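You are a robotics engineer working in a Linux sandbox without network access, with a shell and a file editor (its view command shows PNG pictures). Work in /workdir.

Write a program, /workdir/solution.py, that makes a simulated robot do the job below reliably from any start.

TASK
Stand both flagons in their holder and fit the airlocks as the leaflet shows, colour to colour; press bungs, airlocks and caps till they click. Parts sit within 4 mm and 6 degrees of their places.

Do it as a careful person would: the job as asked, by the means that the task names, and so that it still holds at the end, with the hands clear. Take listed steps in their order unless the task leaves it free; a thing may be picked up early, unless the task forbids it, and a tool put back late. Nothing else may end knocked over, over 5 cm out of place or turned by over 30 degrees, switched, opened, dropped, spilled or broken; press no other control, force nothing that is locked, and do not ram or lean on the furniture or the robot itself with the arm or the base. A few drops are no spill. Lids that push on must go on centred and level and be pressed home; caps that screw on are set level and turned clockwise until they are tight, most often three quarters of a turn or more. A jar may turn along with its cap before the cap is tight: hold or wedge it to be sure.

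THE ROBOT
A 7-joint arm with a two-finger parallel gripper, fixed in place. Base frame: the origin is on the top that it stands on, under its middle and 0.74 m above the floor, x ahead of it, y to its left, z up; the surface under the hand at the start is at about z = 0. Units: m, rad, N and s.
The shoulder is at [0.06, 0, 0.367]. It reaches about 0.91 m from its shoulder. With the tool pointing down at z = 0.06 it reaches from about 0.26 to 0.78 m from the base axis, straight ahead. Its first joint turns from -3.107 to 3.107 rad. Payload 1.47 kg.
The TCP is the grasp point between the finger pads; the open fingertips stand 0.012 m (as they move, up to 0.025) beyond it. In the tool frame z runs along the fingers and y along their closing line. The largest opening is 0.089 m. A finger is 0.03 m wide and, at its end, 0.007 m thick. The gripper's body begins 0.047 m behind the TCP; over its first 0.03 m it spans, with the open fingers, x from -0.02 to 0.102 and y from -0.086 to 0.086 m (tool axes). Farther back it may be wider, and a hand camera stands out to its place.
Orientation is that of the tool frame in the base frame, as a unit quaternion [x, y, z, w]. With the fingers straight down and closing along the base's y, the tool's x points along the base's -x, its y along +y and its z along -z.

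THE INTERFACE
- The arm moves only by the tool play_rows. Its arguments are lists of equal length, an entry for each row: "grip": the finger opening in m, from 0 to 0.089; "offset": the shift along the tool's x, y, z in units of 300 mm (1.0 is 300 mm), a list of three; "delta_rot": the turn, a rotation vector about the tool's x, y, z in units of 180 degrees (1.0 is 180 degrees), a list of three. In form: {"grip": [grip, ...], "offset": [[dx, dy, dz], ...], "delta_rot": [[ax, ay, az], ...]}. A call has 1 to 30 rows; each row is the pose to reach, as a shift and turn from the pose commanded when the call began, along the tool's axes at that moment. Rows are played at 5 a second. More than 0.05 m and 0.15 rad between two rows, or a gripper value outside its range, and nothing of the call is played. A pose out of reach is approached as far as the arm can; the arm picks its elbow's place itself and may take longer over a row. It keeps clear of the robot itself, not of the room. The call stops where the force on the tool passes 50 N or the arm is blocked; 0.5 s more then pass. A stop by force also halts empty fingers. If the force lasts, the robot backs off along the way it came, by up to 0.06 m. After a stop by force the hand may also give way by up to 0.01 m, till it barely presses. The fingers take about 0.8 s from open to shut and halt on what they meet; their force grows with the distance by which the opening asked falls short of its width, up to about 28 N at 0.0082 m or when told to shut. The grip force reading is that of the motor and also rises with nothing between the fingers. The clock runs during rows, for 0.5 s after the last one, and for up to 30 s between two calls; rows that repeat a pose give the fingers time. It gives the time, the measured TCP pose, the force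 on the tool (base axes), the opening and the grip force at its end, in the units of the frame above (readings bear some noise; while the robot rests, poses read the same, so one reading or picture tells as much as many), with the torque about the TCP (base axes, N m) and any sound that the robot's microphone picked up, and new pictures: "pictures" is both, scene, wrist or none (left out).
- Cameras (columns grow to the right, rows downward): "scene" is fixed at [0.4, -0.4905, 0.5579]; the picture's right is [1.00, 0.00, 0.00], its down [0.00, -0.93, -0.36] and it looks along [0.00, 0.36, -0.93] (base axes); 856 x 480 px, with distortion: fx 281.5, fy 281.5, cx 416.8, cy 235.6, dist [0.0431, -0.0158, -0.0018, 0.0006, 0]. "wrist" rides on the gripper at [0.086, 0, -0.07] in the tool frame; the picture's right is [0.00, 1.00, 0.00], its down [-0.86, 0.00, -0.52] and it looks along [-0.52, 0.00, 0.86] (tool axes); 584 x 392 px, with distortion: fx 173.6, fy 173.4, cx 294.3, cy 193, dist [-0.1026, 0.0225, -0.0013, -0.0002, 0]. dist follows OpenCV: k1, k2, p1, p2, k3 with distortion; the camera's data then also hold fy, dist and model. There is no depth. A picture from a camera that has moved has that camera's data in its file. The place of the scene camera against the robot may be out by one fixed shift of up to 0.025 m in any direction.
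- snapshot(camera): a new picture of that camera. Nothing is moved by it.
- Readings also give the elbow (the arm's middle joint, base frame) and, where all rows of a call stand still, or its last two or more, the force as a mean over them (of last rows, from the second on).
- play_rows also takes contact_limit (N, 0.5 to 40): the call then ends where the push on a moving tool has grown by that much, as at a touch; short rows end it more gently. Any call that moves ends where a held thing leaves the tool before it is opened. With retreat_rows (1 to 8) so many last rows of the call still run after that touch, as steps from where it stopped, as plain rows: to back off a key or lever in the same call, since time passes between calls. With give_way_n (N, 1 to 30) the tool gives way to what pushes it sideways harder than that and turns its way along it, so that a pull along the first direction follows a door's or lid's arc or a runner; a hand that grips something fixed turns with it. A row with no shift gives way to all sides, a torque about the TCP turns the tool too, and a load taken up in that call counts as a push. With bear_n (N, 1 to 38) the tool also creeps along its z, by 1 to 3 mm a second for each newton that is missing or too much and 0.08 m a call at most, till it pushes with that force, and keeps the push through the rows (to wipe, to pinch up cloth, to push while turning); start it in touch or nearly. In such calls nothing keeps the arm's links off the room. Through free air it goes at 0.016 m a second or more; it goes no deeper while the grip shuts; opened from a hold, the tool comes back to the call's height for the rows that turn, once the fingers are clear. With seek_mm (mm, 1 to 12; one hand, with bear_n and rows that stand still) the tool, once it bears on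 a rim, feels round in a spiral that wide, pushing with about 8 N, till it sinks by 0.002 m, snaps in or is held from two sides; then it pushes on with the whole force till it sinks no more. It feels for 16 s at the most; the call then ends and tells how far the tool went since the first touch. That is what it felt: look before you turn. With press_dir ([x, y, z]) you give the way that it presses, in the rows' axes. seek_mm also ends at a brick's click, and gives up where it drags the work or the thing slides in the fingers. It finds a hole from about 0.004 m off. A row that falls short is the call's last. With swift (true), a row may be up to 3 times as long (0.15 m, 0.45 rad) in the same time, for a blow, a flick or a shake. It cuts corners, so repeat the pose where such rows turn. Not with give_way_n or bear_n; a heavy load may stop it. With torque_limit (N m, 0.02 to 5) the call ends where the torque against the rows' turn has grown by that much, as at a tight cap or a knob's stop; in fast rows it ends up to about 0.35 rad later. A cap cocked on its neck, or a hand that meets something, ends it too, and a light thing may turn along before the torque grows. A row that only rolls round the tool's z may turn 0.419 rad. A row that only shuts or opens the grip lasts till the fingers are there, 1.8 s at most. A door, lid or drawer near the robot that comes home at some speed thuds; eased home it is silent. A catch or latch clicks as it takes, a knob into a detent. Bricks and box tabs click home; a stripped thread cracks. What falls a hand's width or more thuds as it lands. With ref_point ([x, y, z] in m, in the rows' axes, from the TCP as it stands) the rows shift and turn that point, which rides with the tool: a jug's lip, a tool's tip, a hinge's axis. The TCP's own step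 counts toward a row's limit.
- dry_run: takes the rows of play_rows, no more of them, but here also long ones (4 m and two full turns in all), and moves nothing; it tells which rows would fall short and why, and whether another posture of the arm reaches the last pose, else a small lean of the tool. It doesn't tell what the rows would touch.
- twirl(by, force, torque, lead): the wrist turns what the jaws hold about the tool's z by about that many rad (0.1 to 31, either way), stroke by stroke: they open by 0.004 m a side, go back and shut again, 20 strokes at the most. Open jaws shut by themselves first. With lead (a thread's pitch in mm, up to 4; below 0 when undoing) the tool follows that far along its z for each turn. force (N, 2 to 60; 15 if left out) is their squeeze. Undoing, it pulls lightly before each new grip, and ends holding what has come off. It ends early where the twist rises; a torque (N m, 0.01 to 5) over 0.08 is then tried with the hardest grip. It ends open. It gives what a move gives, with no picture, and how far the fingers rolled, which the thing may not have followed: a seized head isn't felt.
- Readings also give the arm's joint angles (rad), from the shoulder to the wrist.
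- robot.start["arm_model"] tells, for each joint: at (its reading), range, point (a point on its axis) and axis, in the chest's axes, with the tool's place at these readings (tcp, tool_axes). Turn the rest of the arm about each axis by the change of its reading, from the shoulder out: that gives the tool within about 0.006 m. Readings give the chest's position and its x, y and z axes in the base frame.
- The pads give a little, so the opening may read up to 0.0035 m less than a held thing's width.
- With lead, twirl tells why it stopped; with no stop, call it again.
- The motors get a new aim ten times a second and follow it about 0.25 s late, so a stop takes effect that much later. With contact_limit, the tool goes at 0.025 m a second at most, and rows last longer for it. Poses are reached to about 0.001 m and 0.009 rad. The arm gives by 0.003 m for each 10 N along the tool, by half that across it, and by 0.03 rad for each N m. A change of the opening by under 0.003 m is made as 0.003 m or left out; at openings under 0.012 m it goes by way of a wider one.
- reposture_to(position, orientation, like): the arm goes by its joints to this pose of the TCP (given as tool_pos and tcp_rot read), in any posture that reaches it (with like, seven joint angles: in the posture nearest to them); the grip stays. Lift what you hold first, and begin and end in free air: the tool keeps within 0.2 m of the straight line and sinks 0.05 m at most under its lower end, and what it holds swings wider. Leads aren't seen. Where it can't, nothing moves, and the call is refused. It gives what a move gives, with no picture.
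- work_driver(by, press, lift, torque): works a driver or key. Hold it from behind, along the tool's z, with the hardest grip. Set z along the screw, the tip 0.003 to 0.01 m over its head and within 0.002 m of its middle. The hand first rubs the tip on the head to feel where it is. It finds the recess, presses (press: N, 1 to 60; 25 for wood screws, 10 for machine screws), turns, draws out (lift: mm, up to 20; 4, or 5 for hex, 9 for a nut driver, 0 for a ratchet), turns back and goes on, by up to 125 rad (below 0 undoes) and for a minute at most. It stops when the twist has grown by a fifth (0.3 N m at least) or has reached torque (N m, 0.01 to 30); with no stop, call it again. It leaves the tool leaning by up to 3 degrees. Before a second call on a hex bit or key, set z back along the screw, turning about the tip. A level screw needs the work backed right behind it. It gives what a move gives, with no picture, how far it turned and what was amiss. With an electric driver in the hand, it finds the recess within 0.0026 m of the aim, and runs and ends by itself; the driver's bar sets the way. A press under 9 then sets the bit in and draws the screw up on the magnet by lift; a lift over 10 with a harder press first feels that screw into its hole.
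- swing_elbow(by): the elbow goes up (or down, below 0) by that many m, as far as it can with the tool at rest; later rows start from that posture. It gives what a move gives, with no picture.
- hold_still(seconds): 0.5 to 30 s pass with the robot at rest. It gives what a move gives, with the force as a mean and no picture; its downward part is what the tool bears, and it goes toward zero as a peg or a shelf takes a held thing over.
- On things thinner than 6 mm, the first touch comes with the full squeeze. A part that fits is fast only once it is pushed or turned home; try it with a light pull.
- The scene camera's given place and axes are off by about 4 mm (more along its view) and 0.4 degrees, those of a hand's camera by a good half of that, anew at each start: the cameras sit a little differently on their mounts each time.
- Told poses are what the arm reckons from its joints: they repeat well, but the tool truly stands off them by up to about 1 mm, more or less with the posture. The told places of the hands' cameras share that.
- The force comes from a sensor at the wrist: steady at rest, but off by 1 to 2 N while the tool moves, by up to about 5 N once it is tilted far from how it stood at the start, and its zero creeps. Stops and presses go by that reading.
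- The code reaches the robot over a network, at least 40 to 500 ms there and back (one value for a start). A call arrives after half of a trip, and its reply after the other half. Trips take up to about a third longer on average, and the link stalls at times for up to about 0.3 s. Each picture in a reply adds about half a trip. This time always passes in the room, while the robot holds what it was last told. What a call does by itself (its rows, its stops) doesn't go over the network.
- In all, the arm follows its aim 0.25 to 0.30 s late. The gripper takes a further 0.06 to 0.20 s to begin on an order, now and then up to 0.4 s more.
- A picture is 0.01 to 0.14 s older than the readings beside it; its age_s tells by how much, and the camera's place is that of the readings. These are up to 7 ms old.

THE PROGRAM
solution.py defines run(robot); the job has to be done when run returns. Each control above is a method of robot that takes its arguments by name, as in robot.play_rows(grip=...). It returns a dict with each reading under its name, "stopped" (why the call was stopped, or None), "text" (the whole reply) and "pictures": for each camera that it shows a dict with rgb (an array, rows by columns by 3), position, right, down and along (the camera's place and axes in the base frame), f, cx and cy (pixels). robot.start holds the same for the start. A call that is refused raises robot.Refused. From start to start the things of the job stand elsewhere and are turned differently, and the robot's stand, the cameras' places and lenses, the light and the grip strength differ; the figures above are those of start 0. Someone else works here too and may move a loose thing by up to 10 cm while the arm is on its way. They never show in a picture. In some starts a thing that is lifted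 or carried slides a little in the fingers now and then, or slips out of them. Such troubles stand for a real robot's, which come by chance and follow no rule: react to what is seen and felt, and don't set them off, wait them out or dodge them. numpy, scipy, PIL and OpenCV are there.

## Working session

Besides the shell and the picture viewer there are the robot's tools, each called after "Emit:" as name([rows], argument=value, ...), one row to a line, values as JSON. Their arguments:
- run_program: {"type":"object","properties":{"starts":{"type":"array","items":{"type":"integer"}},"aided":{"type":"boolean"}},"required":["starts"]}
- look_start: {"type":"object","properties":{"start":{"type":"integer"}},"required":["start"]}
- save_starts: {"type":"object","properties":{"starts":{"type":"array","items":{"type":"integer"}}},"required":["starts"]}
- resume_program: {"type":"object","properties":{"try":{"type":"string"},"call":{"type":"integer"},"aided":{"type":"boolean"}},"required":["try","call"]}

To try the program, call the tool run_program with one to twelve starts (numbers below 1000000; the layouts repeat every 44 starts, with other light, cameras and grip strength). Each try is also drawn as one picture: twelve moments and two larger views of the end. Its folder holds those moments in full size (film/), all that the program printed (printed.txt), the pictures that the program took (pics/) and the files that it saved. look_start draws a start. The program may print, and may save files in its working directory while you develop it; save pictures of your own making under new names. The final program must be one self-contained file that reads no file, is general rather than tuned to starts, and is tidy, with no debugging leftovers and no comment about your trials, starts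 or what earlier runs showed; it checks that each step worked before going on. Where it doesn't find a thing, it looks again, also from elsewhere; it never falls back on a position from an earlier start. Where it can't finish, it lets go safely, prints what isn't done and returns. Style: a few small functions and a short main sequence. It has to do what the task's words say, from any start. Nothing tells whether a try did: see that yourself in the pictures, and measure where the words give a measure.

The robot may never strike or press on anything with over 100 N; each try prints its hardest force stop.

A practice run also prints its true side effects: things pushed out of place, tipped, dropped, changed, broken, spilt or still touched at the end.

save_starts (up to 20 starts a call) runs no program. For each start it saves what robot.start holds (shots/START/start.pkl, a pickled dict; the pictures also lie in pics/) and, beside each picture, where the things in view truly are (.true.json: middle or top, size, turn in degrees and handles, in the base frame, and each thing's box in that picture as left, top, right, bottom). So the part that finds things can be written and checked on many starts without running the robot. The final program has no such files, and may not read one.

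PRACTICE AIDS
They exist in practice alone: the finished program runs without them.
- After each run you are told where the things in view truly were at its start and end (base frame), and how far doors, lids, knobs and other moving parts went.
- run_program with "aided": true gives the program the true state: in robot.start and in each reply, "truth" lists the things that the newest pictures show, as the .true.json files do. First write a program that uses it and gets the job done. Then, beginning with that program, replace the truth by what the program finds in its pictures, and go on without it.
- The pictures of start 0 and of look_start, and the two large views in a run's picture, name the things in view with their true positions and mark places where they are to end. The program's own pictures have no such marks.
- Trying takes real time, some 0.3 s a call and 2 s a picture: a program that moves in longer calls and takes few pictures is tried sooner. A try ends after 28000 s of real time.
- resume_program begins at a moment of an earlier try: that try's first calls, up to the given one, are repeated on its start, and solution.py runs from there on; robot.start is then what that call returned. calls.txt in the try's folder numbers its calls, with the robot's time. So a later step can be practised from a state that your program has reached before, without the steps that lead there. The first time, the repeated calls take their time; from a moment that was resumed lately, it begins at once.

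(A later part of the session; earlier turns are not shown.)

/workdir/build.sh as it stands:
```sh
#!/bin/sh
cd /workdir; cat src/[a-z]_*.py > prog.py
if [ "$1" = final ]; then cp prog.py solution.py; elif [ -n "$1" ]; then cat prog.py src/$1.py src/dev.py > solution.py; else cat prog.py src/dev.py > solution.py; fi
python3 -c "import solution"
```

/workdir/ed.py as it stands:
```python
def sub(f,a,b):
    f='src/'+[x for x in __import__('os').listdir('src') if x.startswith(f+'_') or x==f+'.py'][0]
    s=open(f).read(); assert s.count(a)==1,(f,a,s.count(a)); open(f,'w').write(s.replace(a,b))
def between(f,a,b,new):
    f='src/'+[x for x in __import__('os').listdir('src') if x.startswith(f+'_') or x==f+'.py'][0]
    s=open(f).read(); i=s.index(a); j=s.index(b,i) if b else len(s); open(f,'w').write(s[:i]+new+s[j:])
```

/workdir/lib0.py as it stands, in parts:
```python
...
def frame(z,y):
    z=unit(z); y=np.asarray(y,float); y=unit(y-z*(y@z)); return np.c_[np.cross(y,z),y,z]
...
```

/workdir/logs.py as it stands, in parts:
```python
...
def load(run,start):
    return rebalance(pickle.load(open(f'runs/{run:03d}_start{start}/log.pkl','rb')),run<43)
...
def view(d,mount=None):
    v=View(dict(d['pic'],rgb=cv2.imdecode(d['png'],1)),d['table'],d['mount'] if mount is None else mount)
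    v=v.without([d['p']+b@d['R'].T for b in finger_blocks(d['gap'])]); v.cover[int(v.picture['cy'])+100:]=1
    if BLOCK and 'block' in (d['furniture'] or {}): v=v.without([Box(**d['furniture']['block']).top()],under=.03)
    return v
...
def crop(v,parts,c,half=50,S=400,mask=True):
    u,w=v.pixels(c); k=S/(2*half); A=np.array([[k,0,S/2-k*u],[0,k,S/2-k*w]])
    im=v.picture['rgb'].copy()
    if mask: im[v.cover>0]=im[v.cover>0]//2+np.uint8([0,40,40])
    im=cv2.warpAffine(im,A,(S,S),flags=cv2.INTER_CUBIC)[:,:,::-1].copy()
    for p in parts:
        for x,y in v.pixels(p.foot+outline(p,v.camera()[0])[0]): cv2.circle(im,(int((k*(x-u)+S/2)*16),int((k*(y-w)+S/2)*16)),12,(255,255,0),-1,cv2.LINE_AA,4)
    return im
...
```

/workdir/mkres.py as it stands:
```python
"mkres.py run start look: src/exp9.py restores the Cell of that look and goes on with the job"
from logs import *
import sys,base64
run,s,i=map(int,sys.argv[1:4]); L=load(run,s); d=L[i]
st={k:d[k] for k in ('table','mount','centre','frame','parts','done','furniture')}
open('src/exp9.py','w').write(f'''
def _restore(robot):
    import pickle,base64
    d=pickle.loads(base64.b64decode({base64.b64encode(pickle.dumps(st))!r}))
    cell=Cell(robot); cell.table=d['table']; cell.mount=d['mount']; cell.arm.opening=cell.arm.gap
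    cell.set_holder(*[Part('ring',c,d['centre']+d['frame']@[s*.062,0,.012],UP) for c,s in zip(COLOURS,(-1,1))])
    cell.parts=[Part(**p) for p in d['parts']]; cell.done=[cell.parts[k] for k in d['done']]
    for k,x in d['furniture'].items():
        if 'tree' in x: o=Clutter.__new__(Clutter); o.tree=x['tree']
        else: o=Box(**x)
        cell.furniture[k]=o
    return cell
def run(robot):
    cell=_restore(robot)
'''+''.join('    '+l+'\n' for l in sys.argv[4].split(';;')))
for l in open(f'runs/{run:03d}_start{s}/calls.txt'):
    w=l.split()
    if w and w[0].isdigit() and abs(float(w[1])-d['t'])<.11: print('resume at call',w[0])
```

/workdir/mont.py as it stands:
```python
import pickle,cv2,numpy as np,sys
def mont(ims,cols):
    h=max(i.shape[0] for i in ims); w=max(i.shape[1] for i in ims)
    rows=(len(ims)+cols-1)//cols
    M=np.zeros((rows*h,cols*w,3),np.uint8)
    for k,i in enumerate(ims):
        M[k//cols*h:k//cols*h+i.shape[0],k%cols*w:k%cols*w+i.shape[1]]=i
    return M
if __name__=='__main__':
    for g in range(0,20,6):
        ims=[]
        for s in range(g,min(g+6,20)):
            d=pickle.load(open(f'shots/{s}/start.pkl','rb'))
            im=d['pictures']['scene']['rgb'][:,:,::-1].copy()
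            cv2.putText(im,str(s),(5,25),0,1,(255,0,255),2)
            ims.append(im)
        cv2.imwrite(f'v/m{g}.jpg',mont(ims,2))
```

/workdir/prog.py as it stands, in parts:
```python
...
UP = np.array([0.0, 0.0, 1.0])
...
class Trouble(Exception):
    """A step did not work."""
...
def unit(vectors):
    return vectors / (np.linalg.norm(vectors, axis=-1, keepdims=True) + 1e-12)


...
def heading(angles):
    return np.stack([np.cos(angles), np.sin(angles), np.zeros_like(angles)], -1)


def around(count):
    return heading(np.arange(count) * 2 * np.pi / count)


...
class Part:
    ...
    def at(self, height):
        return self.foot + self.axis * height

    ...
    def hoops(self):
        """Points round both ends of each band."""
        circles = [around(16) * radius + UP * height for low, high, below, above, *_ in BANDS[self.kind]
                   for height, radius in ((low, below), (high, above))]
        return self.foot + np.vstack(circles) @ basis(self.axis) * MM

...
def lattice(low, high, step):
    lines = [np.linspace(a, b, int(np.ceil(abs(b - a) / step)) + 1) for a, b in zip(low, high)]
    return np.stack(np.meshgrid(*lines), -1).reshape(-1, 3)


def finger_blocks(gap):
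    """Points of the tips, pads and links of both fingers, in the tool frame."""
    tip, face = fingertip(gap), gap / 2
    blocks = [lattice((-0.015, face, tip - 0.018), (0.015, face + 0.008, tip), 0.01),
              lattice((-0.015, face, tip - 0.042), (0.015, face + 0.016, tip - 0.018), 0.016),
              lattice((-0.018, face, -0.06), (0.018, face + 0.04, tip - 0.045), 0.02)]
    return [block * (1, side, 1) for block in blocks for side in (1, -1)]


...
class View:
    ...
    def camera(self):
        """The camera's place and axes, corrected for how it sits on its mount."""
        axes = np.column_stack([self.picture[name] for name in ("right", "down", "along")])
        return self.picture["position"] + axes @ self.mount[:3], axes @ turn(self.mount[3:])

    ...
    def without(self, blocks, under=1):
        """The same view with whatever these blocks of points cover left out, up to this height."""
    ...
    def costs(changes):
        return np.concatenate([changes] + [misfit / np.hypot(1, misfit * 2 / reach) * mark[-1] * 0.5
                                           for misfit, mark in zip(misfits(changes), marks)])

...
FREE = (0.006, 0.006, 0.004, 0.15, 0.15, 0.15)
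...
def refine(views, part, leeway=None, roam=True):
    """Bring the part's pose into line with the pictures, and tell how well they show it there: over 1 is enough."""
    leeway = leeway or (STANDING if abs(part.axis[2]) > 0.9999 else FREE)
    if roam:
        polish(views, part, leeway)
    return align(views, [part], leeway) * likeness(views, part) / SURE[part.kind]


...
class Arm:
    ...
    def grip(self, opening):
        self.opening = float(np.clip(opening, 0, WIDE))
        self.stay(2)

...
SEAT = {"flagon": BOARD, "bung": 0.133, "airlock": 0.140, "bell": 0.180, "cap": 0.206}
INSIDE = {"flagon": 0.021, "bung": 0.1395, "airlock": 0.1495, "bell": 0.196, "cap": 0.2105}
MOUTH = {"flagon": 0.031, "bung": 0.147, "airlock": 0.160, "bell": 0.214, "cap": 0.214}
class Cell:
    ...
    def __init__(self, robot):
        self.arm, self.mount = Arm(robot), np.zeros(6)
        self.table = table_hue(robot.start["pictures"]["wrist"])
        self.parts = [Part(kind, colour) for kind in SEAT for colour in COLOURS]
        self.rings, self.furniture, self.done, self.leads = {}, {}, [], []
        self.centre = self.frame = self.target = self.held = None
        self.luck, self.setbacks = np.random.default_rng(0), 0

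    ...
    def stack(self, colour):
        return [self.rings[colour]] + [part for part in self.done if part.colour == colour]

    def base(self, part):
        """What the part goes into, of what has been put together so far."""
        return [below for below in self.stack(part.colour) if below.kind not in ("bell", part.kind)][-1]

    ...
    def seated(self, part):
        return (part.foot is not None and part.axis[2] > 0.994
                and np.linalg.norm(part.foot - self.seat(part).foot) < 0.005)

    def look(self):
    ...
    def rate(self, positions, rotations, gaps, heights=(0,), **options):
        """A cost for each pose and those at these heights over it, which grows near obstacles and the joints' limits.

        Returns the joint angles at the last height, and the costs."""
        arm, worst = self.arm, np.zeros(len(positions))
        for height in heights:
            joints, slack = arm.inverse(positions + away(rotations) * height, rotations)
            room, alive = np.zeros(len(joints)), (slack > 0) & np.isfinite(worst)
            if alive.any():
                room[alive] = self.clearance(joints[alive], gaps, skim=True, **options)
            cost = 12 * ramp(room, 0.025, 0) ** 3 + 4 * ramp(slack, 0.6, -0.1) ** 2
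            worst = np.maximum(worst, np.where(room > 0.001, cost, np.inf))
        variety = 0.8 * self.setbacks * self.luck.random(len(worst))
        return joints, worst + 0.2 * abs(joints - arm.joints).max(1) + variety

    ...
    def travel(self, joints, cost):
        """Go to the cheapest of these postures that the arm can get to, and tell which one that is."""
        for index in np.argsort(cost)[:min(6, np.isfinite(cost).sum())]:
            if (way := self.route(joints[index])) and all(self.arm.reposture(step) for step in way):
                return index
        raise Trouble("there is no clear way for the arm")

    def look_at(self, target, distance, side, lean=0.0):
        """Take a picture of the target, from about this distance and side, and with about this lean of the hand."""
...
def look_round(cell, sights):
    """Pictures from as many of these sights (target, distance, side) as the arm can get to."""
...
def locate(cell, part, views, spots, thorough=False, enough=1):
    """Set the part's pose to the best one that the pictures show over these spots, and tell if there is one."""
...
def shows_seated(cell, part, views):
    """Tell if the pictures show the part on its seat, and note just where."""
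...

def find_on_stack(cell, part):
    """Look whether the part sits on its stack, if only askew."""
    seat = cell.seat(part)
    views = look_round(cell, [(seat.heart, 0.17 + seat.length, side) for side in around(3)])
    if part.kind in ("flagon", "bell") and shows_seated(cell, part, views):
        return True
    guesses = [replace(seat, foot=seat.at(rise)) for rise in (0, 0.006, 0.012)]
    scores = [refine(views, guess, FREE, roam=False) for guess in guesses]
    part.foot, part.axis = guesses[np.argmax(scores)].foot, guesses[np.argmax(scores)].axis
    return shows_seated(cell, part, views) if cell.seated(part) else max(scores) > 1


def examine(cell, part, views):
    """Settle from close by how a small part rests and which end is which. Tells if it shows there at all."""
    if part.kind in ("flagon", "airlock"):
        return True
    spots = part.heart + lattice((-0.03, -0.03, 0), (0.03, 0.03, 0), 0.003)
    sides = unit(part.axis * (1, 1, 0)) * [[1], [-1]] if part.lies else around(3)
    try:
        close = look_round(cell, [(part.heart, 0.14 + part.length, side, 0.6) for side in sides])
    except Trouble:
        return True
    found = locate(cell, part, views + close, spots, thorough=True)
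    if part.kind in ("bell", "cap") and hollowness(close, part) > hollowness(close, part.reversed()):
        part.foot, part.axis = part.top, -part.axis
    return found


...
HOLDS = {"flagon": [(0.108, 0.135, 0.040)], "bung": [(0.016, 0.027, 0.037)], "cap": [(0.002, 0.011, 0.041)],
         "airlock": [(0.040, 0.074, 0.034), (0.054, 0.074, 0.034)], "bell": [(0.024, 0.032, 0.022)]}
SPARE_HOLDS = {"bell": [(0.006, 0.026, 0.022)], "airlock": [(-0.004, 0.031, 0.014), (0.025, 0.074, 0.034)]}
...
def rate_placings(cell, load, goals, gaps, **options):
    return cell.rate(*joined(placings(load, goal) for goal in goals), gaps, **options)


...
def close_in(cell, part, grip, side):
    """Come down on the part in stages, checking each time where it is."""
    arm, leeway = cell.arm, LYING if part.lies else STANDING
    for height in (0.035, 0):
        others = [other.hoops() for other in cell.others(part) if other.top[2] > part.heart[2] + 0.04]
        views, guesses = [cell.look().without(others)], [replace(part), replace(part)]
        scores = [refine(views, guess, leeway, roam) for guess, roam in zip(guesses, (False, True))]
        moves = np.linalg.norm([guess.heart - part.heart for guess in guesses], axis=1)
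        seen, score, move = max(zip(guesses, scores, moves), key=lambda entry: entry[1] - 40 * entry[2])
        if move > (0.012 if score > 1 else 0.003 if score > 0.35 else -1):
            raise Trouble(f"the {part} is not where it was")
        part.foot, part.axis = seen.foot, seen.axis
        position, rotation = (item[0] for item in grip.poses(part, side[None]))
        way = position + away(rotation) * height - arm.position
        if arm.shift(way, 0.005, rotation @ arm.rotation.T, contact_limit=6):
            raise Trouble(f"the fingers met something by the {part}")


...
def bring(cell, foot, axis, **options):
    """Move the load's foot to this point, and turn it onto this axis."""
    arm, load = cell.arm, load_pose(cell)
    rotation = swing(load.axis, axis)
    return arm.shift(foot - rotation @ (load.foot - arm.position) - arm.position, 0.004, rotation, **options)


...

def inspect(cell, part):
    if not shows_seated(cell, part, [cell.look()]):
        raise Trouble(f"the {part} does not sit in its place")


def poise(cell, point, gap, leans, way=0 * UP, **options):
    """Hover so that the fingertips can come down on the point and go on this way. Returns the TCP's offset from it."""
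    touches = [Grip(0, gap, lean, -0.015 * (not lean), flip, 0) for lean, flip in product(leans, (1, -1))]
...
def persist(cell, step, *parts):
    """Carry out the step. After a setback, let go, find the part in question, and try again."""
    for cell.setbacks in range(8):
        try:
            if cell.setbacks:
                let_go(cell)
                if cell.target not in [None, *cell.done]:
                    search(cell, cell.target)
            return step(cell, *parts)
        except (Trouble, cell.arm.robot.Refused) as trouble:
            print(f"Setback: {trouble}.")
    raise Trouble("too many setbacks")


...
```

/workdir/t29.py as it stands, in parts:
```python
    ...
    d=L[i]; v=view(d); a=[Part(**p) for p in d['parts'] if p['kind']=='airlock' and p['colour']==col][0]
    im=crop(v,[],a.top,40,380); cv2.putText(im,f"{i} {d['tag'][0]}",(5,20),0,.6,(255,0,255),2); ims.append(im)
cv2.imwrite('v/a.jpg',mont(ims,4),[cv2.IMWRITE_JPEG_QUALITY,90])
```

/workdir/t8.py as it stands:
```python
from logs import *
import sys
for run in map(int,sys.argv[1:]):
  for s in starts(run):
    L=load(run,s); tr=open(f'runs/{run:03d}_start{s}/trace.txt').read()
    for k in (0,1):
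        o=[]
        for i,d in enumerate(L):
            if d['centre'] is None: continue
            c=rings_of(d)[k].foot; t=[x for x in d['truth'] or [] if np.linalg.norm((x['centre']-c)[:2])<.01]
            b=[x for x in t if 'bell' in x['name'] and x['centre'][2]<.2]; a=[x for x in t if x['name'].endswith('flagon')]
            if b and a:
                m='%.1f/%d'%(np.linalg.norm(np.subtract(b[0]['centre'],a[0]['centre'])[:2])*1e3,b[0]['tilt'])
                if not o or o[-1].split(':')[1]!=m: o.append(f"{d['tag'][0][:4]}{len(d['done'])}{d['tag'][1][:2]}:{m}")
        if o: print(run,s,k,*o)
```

```bash
cd /workdir; python3 - <<'E'
from ed import *
sub('a','''lattice((-0.015, face, tip - 0.018), (0.015, face + 0.008, tip), 0.01),''','''lattice((-0.015, face, tip - 0.018), (0.015, face + 0.008, tip), (0.005, 0.008, 0.005)),''')
sub('a','''    lines = [np.linspace(a, b, int(np.ceil(abs(b - a) / step)) + 1) for a, b in zip(low, high)]
''','''    lines = map(np.linspace, low, high, np.ceil(abs(np.subtract(high, low)) / step).astype(int) + 1)
''')
sub('e','"bell": 0.196, "cap": 0.2105}','"bell": 0.200, "cap": 0.2105}')
sub('g','"bell": [(0.024, 0.032, 0.022)]}','"bell": [(0.020, 0.032, 0.022)]}')
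sub('e','self.luck, self.setbacks = np.random.default_rng(0), 0','self.luck, self.setbacks, self.touches = np.random.default_rng(0), 0, 0')
sub('e','np.where(room > 0.001, cost, np.inf)','np.where(room > 0.001 + 0.002 * self.touches, cost, np.inf)')
sub('g','''contact_limit=6):
            raise Trouble(f"the fingers met''','''contact_limit=6):
            cell.touches += 1
            raise Trouble(f"the fingers met''')
sub('z','''    """Carry out the step. After a setback, let go, find the part in question, and try again."""
''','''    """Carry out the step. After a setback, let go, find the part in question, and try again."""
    cell.touches = 0
''')
sub('e','''        """A cost for each pose and those at these heights over it, which grows near obstacles and the joints' limits.

        Returns the joint angles at the last height, and the costs."""''','''        """A cost for each pose and those at these heights over it, which grows near obstacles and the joints' limits.

        More room is asked for once the fingers have touched something. Returns the last joint angles, and the costs."""''')
sub('f','''def find_on_stack(cell, part):
    """Look whether the part sits on its stack, if only askew."""
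    seat = cell.seat(part)
    views = look_round(cell, [(seat.heart, 0.17 + seat.length, side) for side in around(3)])
    if part.kind in ("flagon", "bell") and shows_seated(cell, part, views):
        return True
    guesses = [replace(seat, foot=seat.at(rise)) for rise in (0, 0.006, 0.012)]
    scores = [refine(views, guess, FREE, roam=False) for guess in guesses]
    part.foot, part.axis = guesses[np.argmax(scores)].foot, guesses[np.argmax(scores)].axis
    return shows_seated(cell, part, views) if cell.seated(part) else max(scores) > 1
''','''def best_guess(part, views, guesses):
    """Set the part's pose to the guess that fits the pictures best once it is refined, and tell how well it does."""
    score, best = max(((refine(views, guess, FREE, roam=False), guess) for guess in guesses), key=lambda pair: pair[0])
    part.foot, part.axis = best.foot, best.axis
    return score


def lies_across(cell, part, views):
    """Tell if the part lies across the mouth that it belongs in, and note just how."""
    middle = cell.seat(part).foot * (1, 1, 0) + UP * (MOUTH[part.kind] + 0.008)
    beyond = [view.without([cell.base(part).hoops()]) for view in views]
    axes = unit(np.vstack([around(12), around(12) + 0.45 * UP]))
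    best_guess(part, views + beyond, [replace(part, foot=middle - axis * 0.012, axis=axis) for axis in axes])
    return refine(beyond, replace(part), FREE, roam=False) > 1 and examine(cell, part, views)


def find_on_stack(cell, part):
    """Look whether the part sits on its stack, if only askew."""
    seat = cell.seat(part)
    views = look_round(cell, [(seat.heart, 0.17 + seat.length, side) for side in around(3)])
    if part.kind == "bell" and lies_across(cell, part, views):
        return True
    if part.kind in ("flagon", "bell") and shows_seated(cell, part, views):
        return True
    score = best_guess(part, views, [replace(seat, foot=seat.at(rise)) for rise in (0, 0.006, 0.012)])
    return shows_seated(cell, part, views) if cell.seated(part) else score > 1
''')
sub('f','''    found = locate(cell, part, views + close, spots, thorough=True)
''','''    found = part.heart[2] > SEAT["bung"] or locate(cell, part, views + close, spots, thorough=True)
''')
E
sed -i 's/^"""A cost for each pose/&/' src/e_cell.py
cat > src/exp5.py <<'E'

_insert=insert; _dropped=set(); _rng=np.random.default_rng()
def insert(cell, part):
    if part.kind not in ("bung","bell","cap") or str(part) in _dropped: return _insert(cell,part)
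    _dropped.add(str(part))
    arm, rise = cell.arm, MOUTH[part.kind] - SEAT[part.kind]
    cell.travel(*rate_placings(cell, cell.held, [cell.seat(part)], [arm.gap + 0.014], heights=(0, rise + 0.035), ignore=cell.stack(part.colour)))
    off=heading(_rng.uniform(0,6.28))*_rng.uniform(.002,.007); h=_rng.uniform(.008,.03)
    bring(cell, cell.seat(part).at(rise + h)+off, UP)
    arm.grip(arm.gap+.006); arm.grip(0)
    raise Trouble(f"PRACTICE DROP {part} off {np.linalg.norm(off)*1e3:.1f} h {h*1e3:.0f}")
E
./build.sh; awk 'length>120' prog.py; python3 - <<'E'
import numpy as np, prog, importlib.util
sp=importlib.util.spec_from_file_location('old','final_run44.py'); import sys; old=importlib.util.module_from_spec(sp); sys.modules['old']=old; sp.loader.exec_module(old)
for a in [((-0.4,-0.8,0),(0.9,0.8,0),0.005),((-0.2,0,.007),(0.2,0,.007),.04),((-.03,-.03,0),(.03,.03,0),.003)]: print(np.array_equal(old.lattice(*a),prog.lattice(*a)))
print([len(b) for b in prog.finger_blocks(.05)],[len(b) for b in old.finger_blocks(.05)])
E
python3 mkres.py 45 545915 44 'pass'; grep -n "LOOK 45" -B8 runs/045_start545915/trace.txt | cut -c1-100; sed -n 243,256p runs/045_start545915/calls.txt
```

```text
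True
True
True
[70, 70, 18, 18, 27, 27] [24, 24, 18, 18, 27, 27]
resume at call 244
391-  245 shift bring p [ 444.5 -223.   269.9] F [-0.2 -0.6  0. ] gap 0.0 stopped in row 8: the held
392-!! insert the yellow bell met something on its way in
393-!! fit the yellow bell met something on its way in
394-  246 shift let_go p [ 444.3 -223.   319.8] F [-0.3 -0.4  0.4] gap 0.0 
395-  247 stay grip p [ 444.3 -223.   319.5] F [-0.3 -0.4  0.6] gap 3.9 
396-  248 stay grip p [ 444.3 -223.   319.5] F [-0.2 -0.3  0.4] gap 14.0 
397-  249 shift release p [ 444.3 -222.9  370.1] F [-0.4 -0.5  0.4] gap 14.0 
398-  250 reposture travel p [ 452.5 -223.4  368.7] F [-0.2 -0.4  0.4] gap 14.0  [-0.44, -0.09, -0.0
399:LOOK 45 look_at look_round
243 561.1 s reposture_to
244 562.4 s play_rows
245 565.4 s play_rows
246 567.3 s play_rows
247 569.1 s play_rows
248 570.6 s play_rows
249 572.6 s play_rows
250 575.4 s reposture_to
251 576.5 s play_rows
252 579.2 s reposture_to
253 581.4 s reposture_to
254 582.6 s play_rows
255 585.4 s reposture_to
256 587.8 s reposture_to
```

```bash
cd /workdir; python3 mkres.py 45 545915 44 'for part in cell.parts[len(cell.done):]: persist(cell, fit, part)'; ./build.sh exp9
```

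```text
resume at call 244
```

Emit:
resume_program(try="runs/045_start545915", call=249, aided=true)

```text
start 545915: the program crashed; ended at 573 s after 0 calls; force stops 0; side effects: none; picture: runs/046_start545915/film.png
truly, at the start (base frame, m): flower brew flagon middle [0.428, -0.003, 0.068], turned 52.0 degrees; airlock bell middle [0.389, -0.319, 0.016], turned 139.0 degrees; root brew flagon middle [0.507, -0.39, 0.068], turned -59.0 degrees; airlock bell middle [0.332, 0.077, 0.016], turned 116.0 degrees; yellow bung middle [0.672, -0.185, 0.014], turned 89.0 degrees; yellow airlock middle [0.342, -0.149, 0.049], turned 49.0 degrees; yellow airlock cap middle [0.388, -0.418, 0.006], turned -116.0 degrees; red bung middle [0.212, -0.159, 0.014], turned -42.0 degrees; red airlock middle [0.275, -0.194, 0.051], turned 86.0 degrees; red airlock cap middle [0.496, -0.111, 0.006], turned -43.0 degrees; airlock block middle [0.294, -0.227, 0.017], turned 120.0 degrees
truly, at the end (base frame, m): flower brew flagon middle [0.445, -0.223, 0.08], turned 45.0 degrees; airlock bell middle [0.389, -0.319, 0.016], turned 139.0 degrees; root brew flagon middle [0.358, -0.135, 0.08], turned -97.0 degrees; airlock bell middle [0.449, -0.223, 0.222], turned 48.0 degrees; yellow bung middle [0.445, -0.223, 0.147], turned 29.0 degrees; yellow airlock middle [0.445, -0.223, 0.177], turned 121.0 degrees; yellow airlock cap middle [0.388, -0.418, 0.006], turned -116.0 degrees; red bung middle [0.358, -0.135, 0.147], turned 10.0 degrees; red airlock middle [0.358, -0.135, 0.177], turned 120.0 degrees; red airlock cap middle [0.496, -0.111, 0.006], turned -43.0 degrees; airlock block middle [0.294, -0.226, 0.017], turned 120.0 degrees; airlock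 leaflet middle [0.136, -0.387, 0.133], turned 137.0 degrees
Traceback (most recent call last):
  File "solution.py", line 1511, in run
    try: _run(robot)
         ~~~~^^^^^^^
  File "solution.py", line 1446, in run
    cell=_restore(robot)
  File "solution.py", line 1437, in _restore
    cell=Cell(robot); cell.table=d['table']; cell.mount=d['mount']; cell.arm.opening=cell.arm.gap
  File "solution.py", line 622, in __init__
    self.table = table_hue(robot.start["pictures"]["wrist"])
                           ~~~~~~~~~~~~~~~~~~~~~~~^^^^^^^^^
KeyError: 'wrist'
```

Emit:
resume_program(try="runs/045_start545915", call=251, aided=true)

```text
start 545915: the program ran to its end; ended at 842 s after 120 calls; force stops 0; side effects: none; picture: runs/047_start545915/film.png
truly, at the start (base frame, m): flower brew flagon middle [0.428, -0.003, 0.068], turned 52.0 degrees; airlock bell middle [0.389, -0.319, 0.016], turned 139.0 degrees; root brew flagon middle [0.507, -0.39, 0.068], turned -59.0 degrees; airlock bell middle [0.332, 0.077, 0.016], turned 116.0 degrees; yellow bung middle [0.672, -0.185, 0.014], turned 89.0 degrees; yellow airlock middle [0.342, -0.149, 0.049], turned 49.0 degrees; yellow airlock cap middle [0.388, -0.418, 0.006], turned -116.0 degrees; red bung middle [0.212, -0.159, 0.014], turned -42.0 degrees; red airlock middle [0.275, -0.194, 0.051], turned 86.0 degrees; red airlock cap middle [0.496, -0.111, 0.006], turned -43.0 degrees; airlock block middle [0.294, -0.227, 0.017], turned 120.0 degrees
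truly, at the end (base frame, m): flower brew flagon middle [0.445, -0.223, 0.08], turned 45.0 degrees; airlock bell middle [0.358, -0.135, 0.196], turned 120.0 degrees; root brew flagon middle [0.358, -0.135, 0.08], turned -97.0 degrees; airlock bell middle [0.447, -0.22, 0.196], turned 75.0 degrees; yellow bung middle [0.445, -0.223, 0.147], turned 29.0 degrees; yellow airlock middle [0.445, -0.223, 0.177], turned 121.0 degrees; yellow airlock cap middle [0.445, -0.223, 0.212], turned -63.0 degrees; red bung middle [0.358, -0.135, 0.147], turned 10.0 degrees; red airlock middle [0.358, -0.135, 0.177], turned 120.0 degrees; red airlock cap middle [0.358, -0.135, 0.212], turned -118.0 degrees; airlock block middle [0.294, -0.226, 0.017], turned 120.0 degrees; airlock leaflet middle [0.136, -0.387, 0.133], turned 137.0 degrees
```

```bash
cd /workdir; grep -v "reposture travel\|^refine yellow bell n6\|shift press" runs/047_start545915/trace.txt | head -48 | cut -c1-170; python3 t8.py 47; python3 - <<'E'
from logs import *
L=load(47,545915); ims=[]
for i in range(3,9):
    d=L[i]; v=view(d); a=[Part(**p) for p in d['parts'] if p['kind']=='airlock' and p['colour']=='yellow'][0]
    im=crop(v,[],a.top,60,380); cv2.putText(im,f"{i} {d['tag'][0]}",(5,20),0,.6,(255,0,255),2); ims.append(im)
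cv2.imwrite('v/a.jpg',mont(ims,3))
E
```

```text
LOOK 0 look_at look_round
LOOK 1 look_at look_round
LOOK 2 look_at look_round
refine yellow bell n3 2.3 foot [ 464.4 -221.   228. ] tilt 109.6 err [0.4 0.4 0.7] truetilt 71
LOOK 3 look_at look_round
LOOK 4 look_at look_round
hollowness 0.96
hollowness -0.02
search yellow bell ok [ 435.7 -224.4  218.9] [0.9 0.1 0.3] err [1.7 0.2 2.3] truetilt 71
choose_grip yellow bell lean 75 flip -1 low 0.02 play 0.022 cost 2.6
choose_grip yellow bell lean 75 flip -1 low 0.02 play 0.022 cost 2.6
  16 stay grip p [ 478.9 -222.7  310.5] F [-0.1 -0.4  0.2] gap 44.1 
LOOK 5 close_in pick
refine yellow bell n1 0.7 foot [ 435.5 -224.5  218.9] tilt 70.5 err [1.4 0.2 2.3] truetilt 71
refine yellow bell n1 0.9 foot [ 436.5 -226.9  217.4] tilt 64.9 err [ 1.7 -0.6  2.2] truetilt 71
  21 shift close_in p [ 464.5 -220.7  288. ] F [-0.1 -0.4  0.4] gap 44.1 
LOOK 6 close_in pick
refine yellow bell n1 1.6 foot [ 436.3 -224.3  216.8] tilt 62.4 err [1.4 0.3 2.2] truetilt 71
refine yellow bell n1 1.0 foot [ 442.  -230.1  214.4] tilt 52.2 err [ 4.4 -1.5  2.2] truetilt 71
  23 shift close_in p [ 463.4 -221.   252.9] F [ 0.3 -0.6  0.7] gap 44.1 
  24 stay grip p [ 463.5 -221.2  253.3] F [ 0.3 -0.5  0.9] gap 20.7 
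  25 shift pick p [ 462.6 -220.9  303.1] F [-0.1 -0.4  0.1] gap 20.7 
pick yellow bell ok
LOOK 7 insert fit
sight_load [ 445.3 -223.2  248.9] [-0.   0.1 57.3] err [-0.7 -1.2  1.9] truetilt 9
align yellow airlock 0.23 [ 445.1 -222.9  140. ]
sight_mouth [ 445.5 -222.8  140. ] err [0.5 0.2 0. ] truetilt 0
  30 shift bring p [ 435.4 -239.5  258.7] F [ 0.1 -0.6  0.5] gap 20.7 
  31 shift let_in p [ 435.3 -239.9  235.5] F [ 0.  -0.3  0.4] gap 20.7 
  32 stay grip p [ 435.3 -240.   235.5] F [ 0.  -0.4  0.3] gap 25.0 
  33 stay grip p [ 435.3 -239.9  235.4] F [-0.1 -0.4  0.2] gap 34.7 
  34 shift release p [ 435.  -239.2  284.9] F [ 0.1 -0.3  0. ] gap 34.7 
insert yellow bell ok
LOOK 8 inspect fit
lightness 0.31 0.25
lightness 0.44 0.34
inspect yellow bell ok [ 445.5 -222.8  180. ] [0. 0. 1.] err [-1.5 -1.8  0. ] truetilt 1
choose_grip red bell lean 0 flip 1 low 0.02 play 0.022 cost 0.3
choose_grip red bell lean 0 flip 1 low 0.02 play 0.022 cost 0.3
  36 stay grip p [ 435.1 -239.2  284.7] F [ 0.2 -0.3  0.2] gap 43.7 
LOOK 9 close_in pick
refine red bell n1 1.1 foot [ 389.  -319.1    0. ] tilt 0.0 err [ 0.  -0.1  0. ] truetilt 0
refine red bell n1 0.6 foot [ 395.3 -308.2    0. ] tilt 0.0 err [ 6.3 10.8  0. ] truetilt 0
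  41 shift close_in p [ 388.4 -318.9   79.3] F [-0.2 -0.6  0.9] gap 43.7 
LOOK 10 close_in pick
refine red bell n1 1.4 foot [ 388.9 -318.6    0. ] tilt 0.0 err [-0.1  0.4  0. ] truetilt 0
refine red bell n1 1.4 foot [ 388.9 -318.6    0. ] tilt 0.0 err [-0.1  0.4  0. ] truetilt 0
  43 shift close_in p [ 389.9 -319.    45.4] F [-0.2 -0.6  0.4] gap 43.7 
47 545915 0 insp6fi:2.8/1 inse7fi:2.8/2 clos8pi:2.8/1 inse8fi:2.8/3 insp8fi:3.6/0
47 545915 1 insp7fi:0.0/0
```

View /workdir/v/a.jpg

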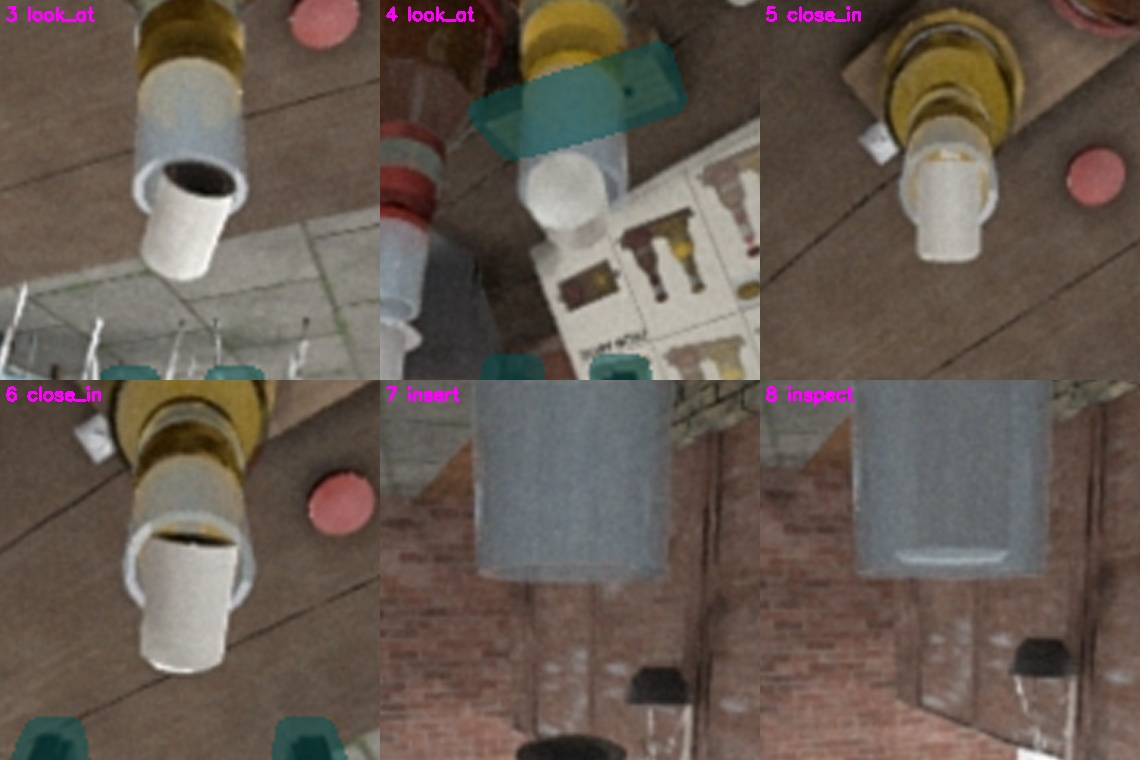

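```bash
cd /workdir; python3 - <<'E'
from ed import *
sub('g','''def inspect(cell, part):
    if not shows_seated(cell, part, [cell.look()]):
''','''def inspect(cell, part):
    """Check by sight that the part is on its seat. A bell only shows from above."""
    view = cell.look()
    if part.kind == "bell" and unit(view.camera()[0] - part.top)[2] < 0.55:
        view = cell.look_at(part.top, 0.2, -cell.frame[:, 1])
    if not shows_seated(cell, part, [view]):
''')
E
./build.sh exp5; awk 'length>120' prog.py; python3 -c "
import random; print([random.randrange(1000,999999) for _ in range(10)])"
```

```text
[338897, 456236, 838385, 964888, 105589, 701228, 72497, 793037, 607975, 630158]
```

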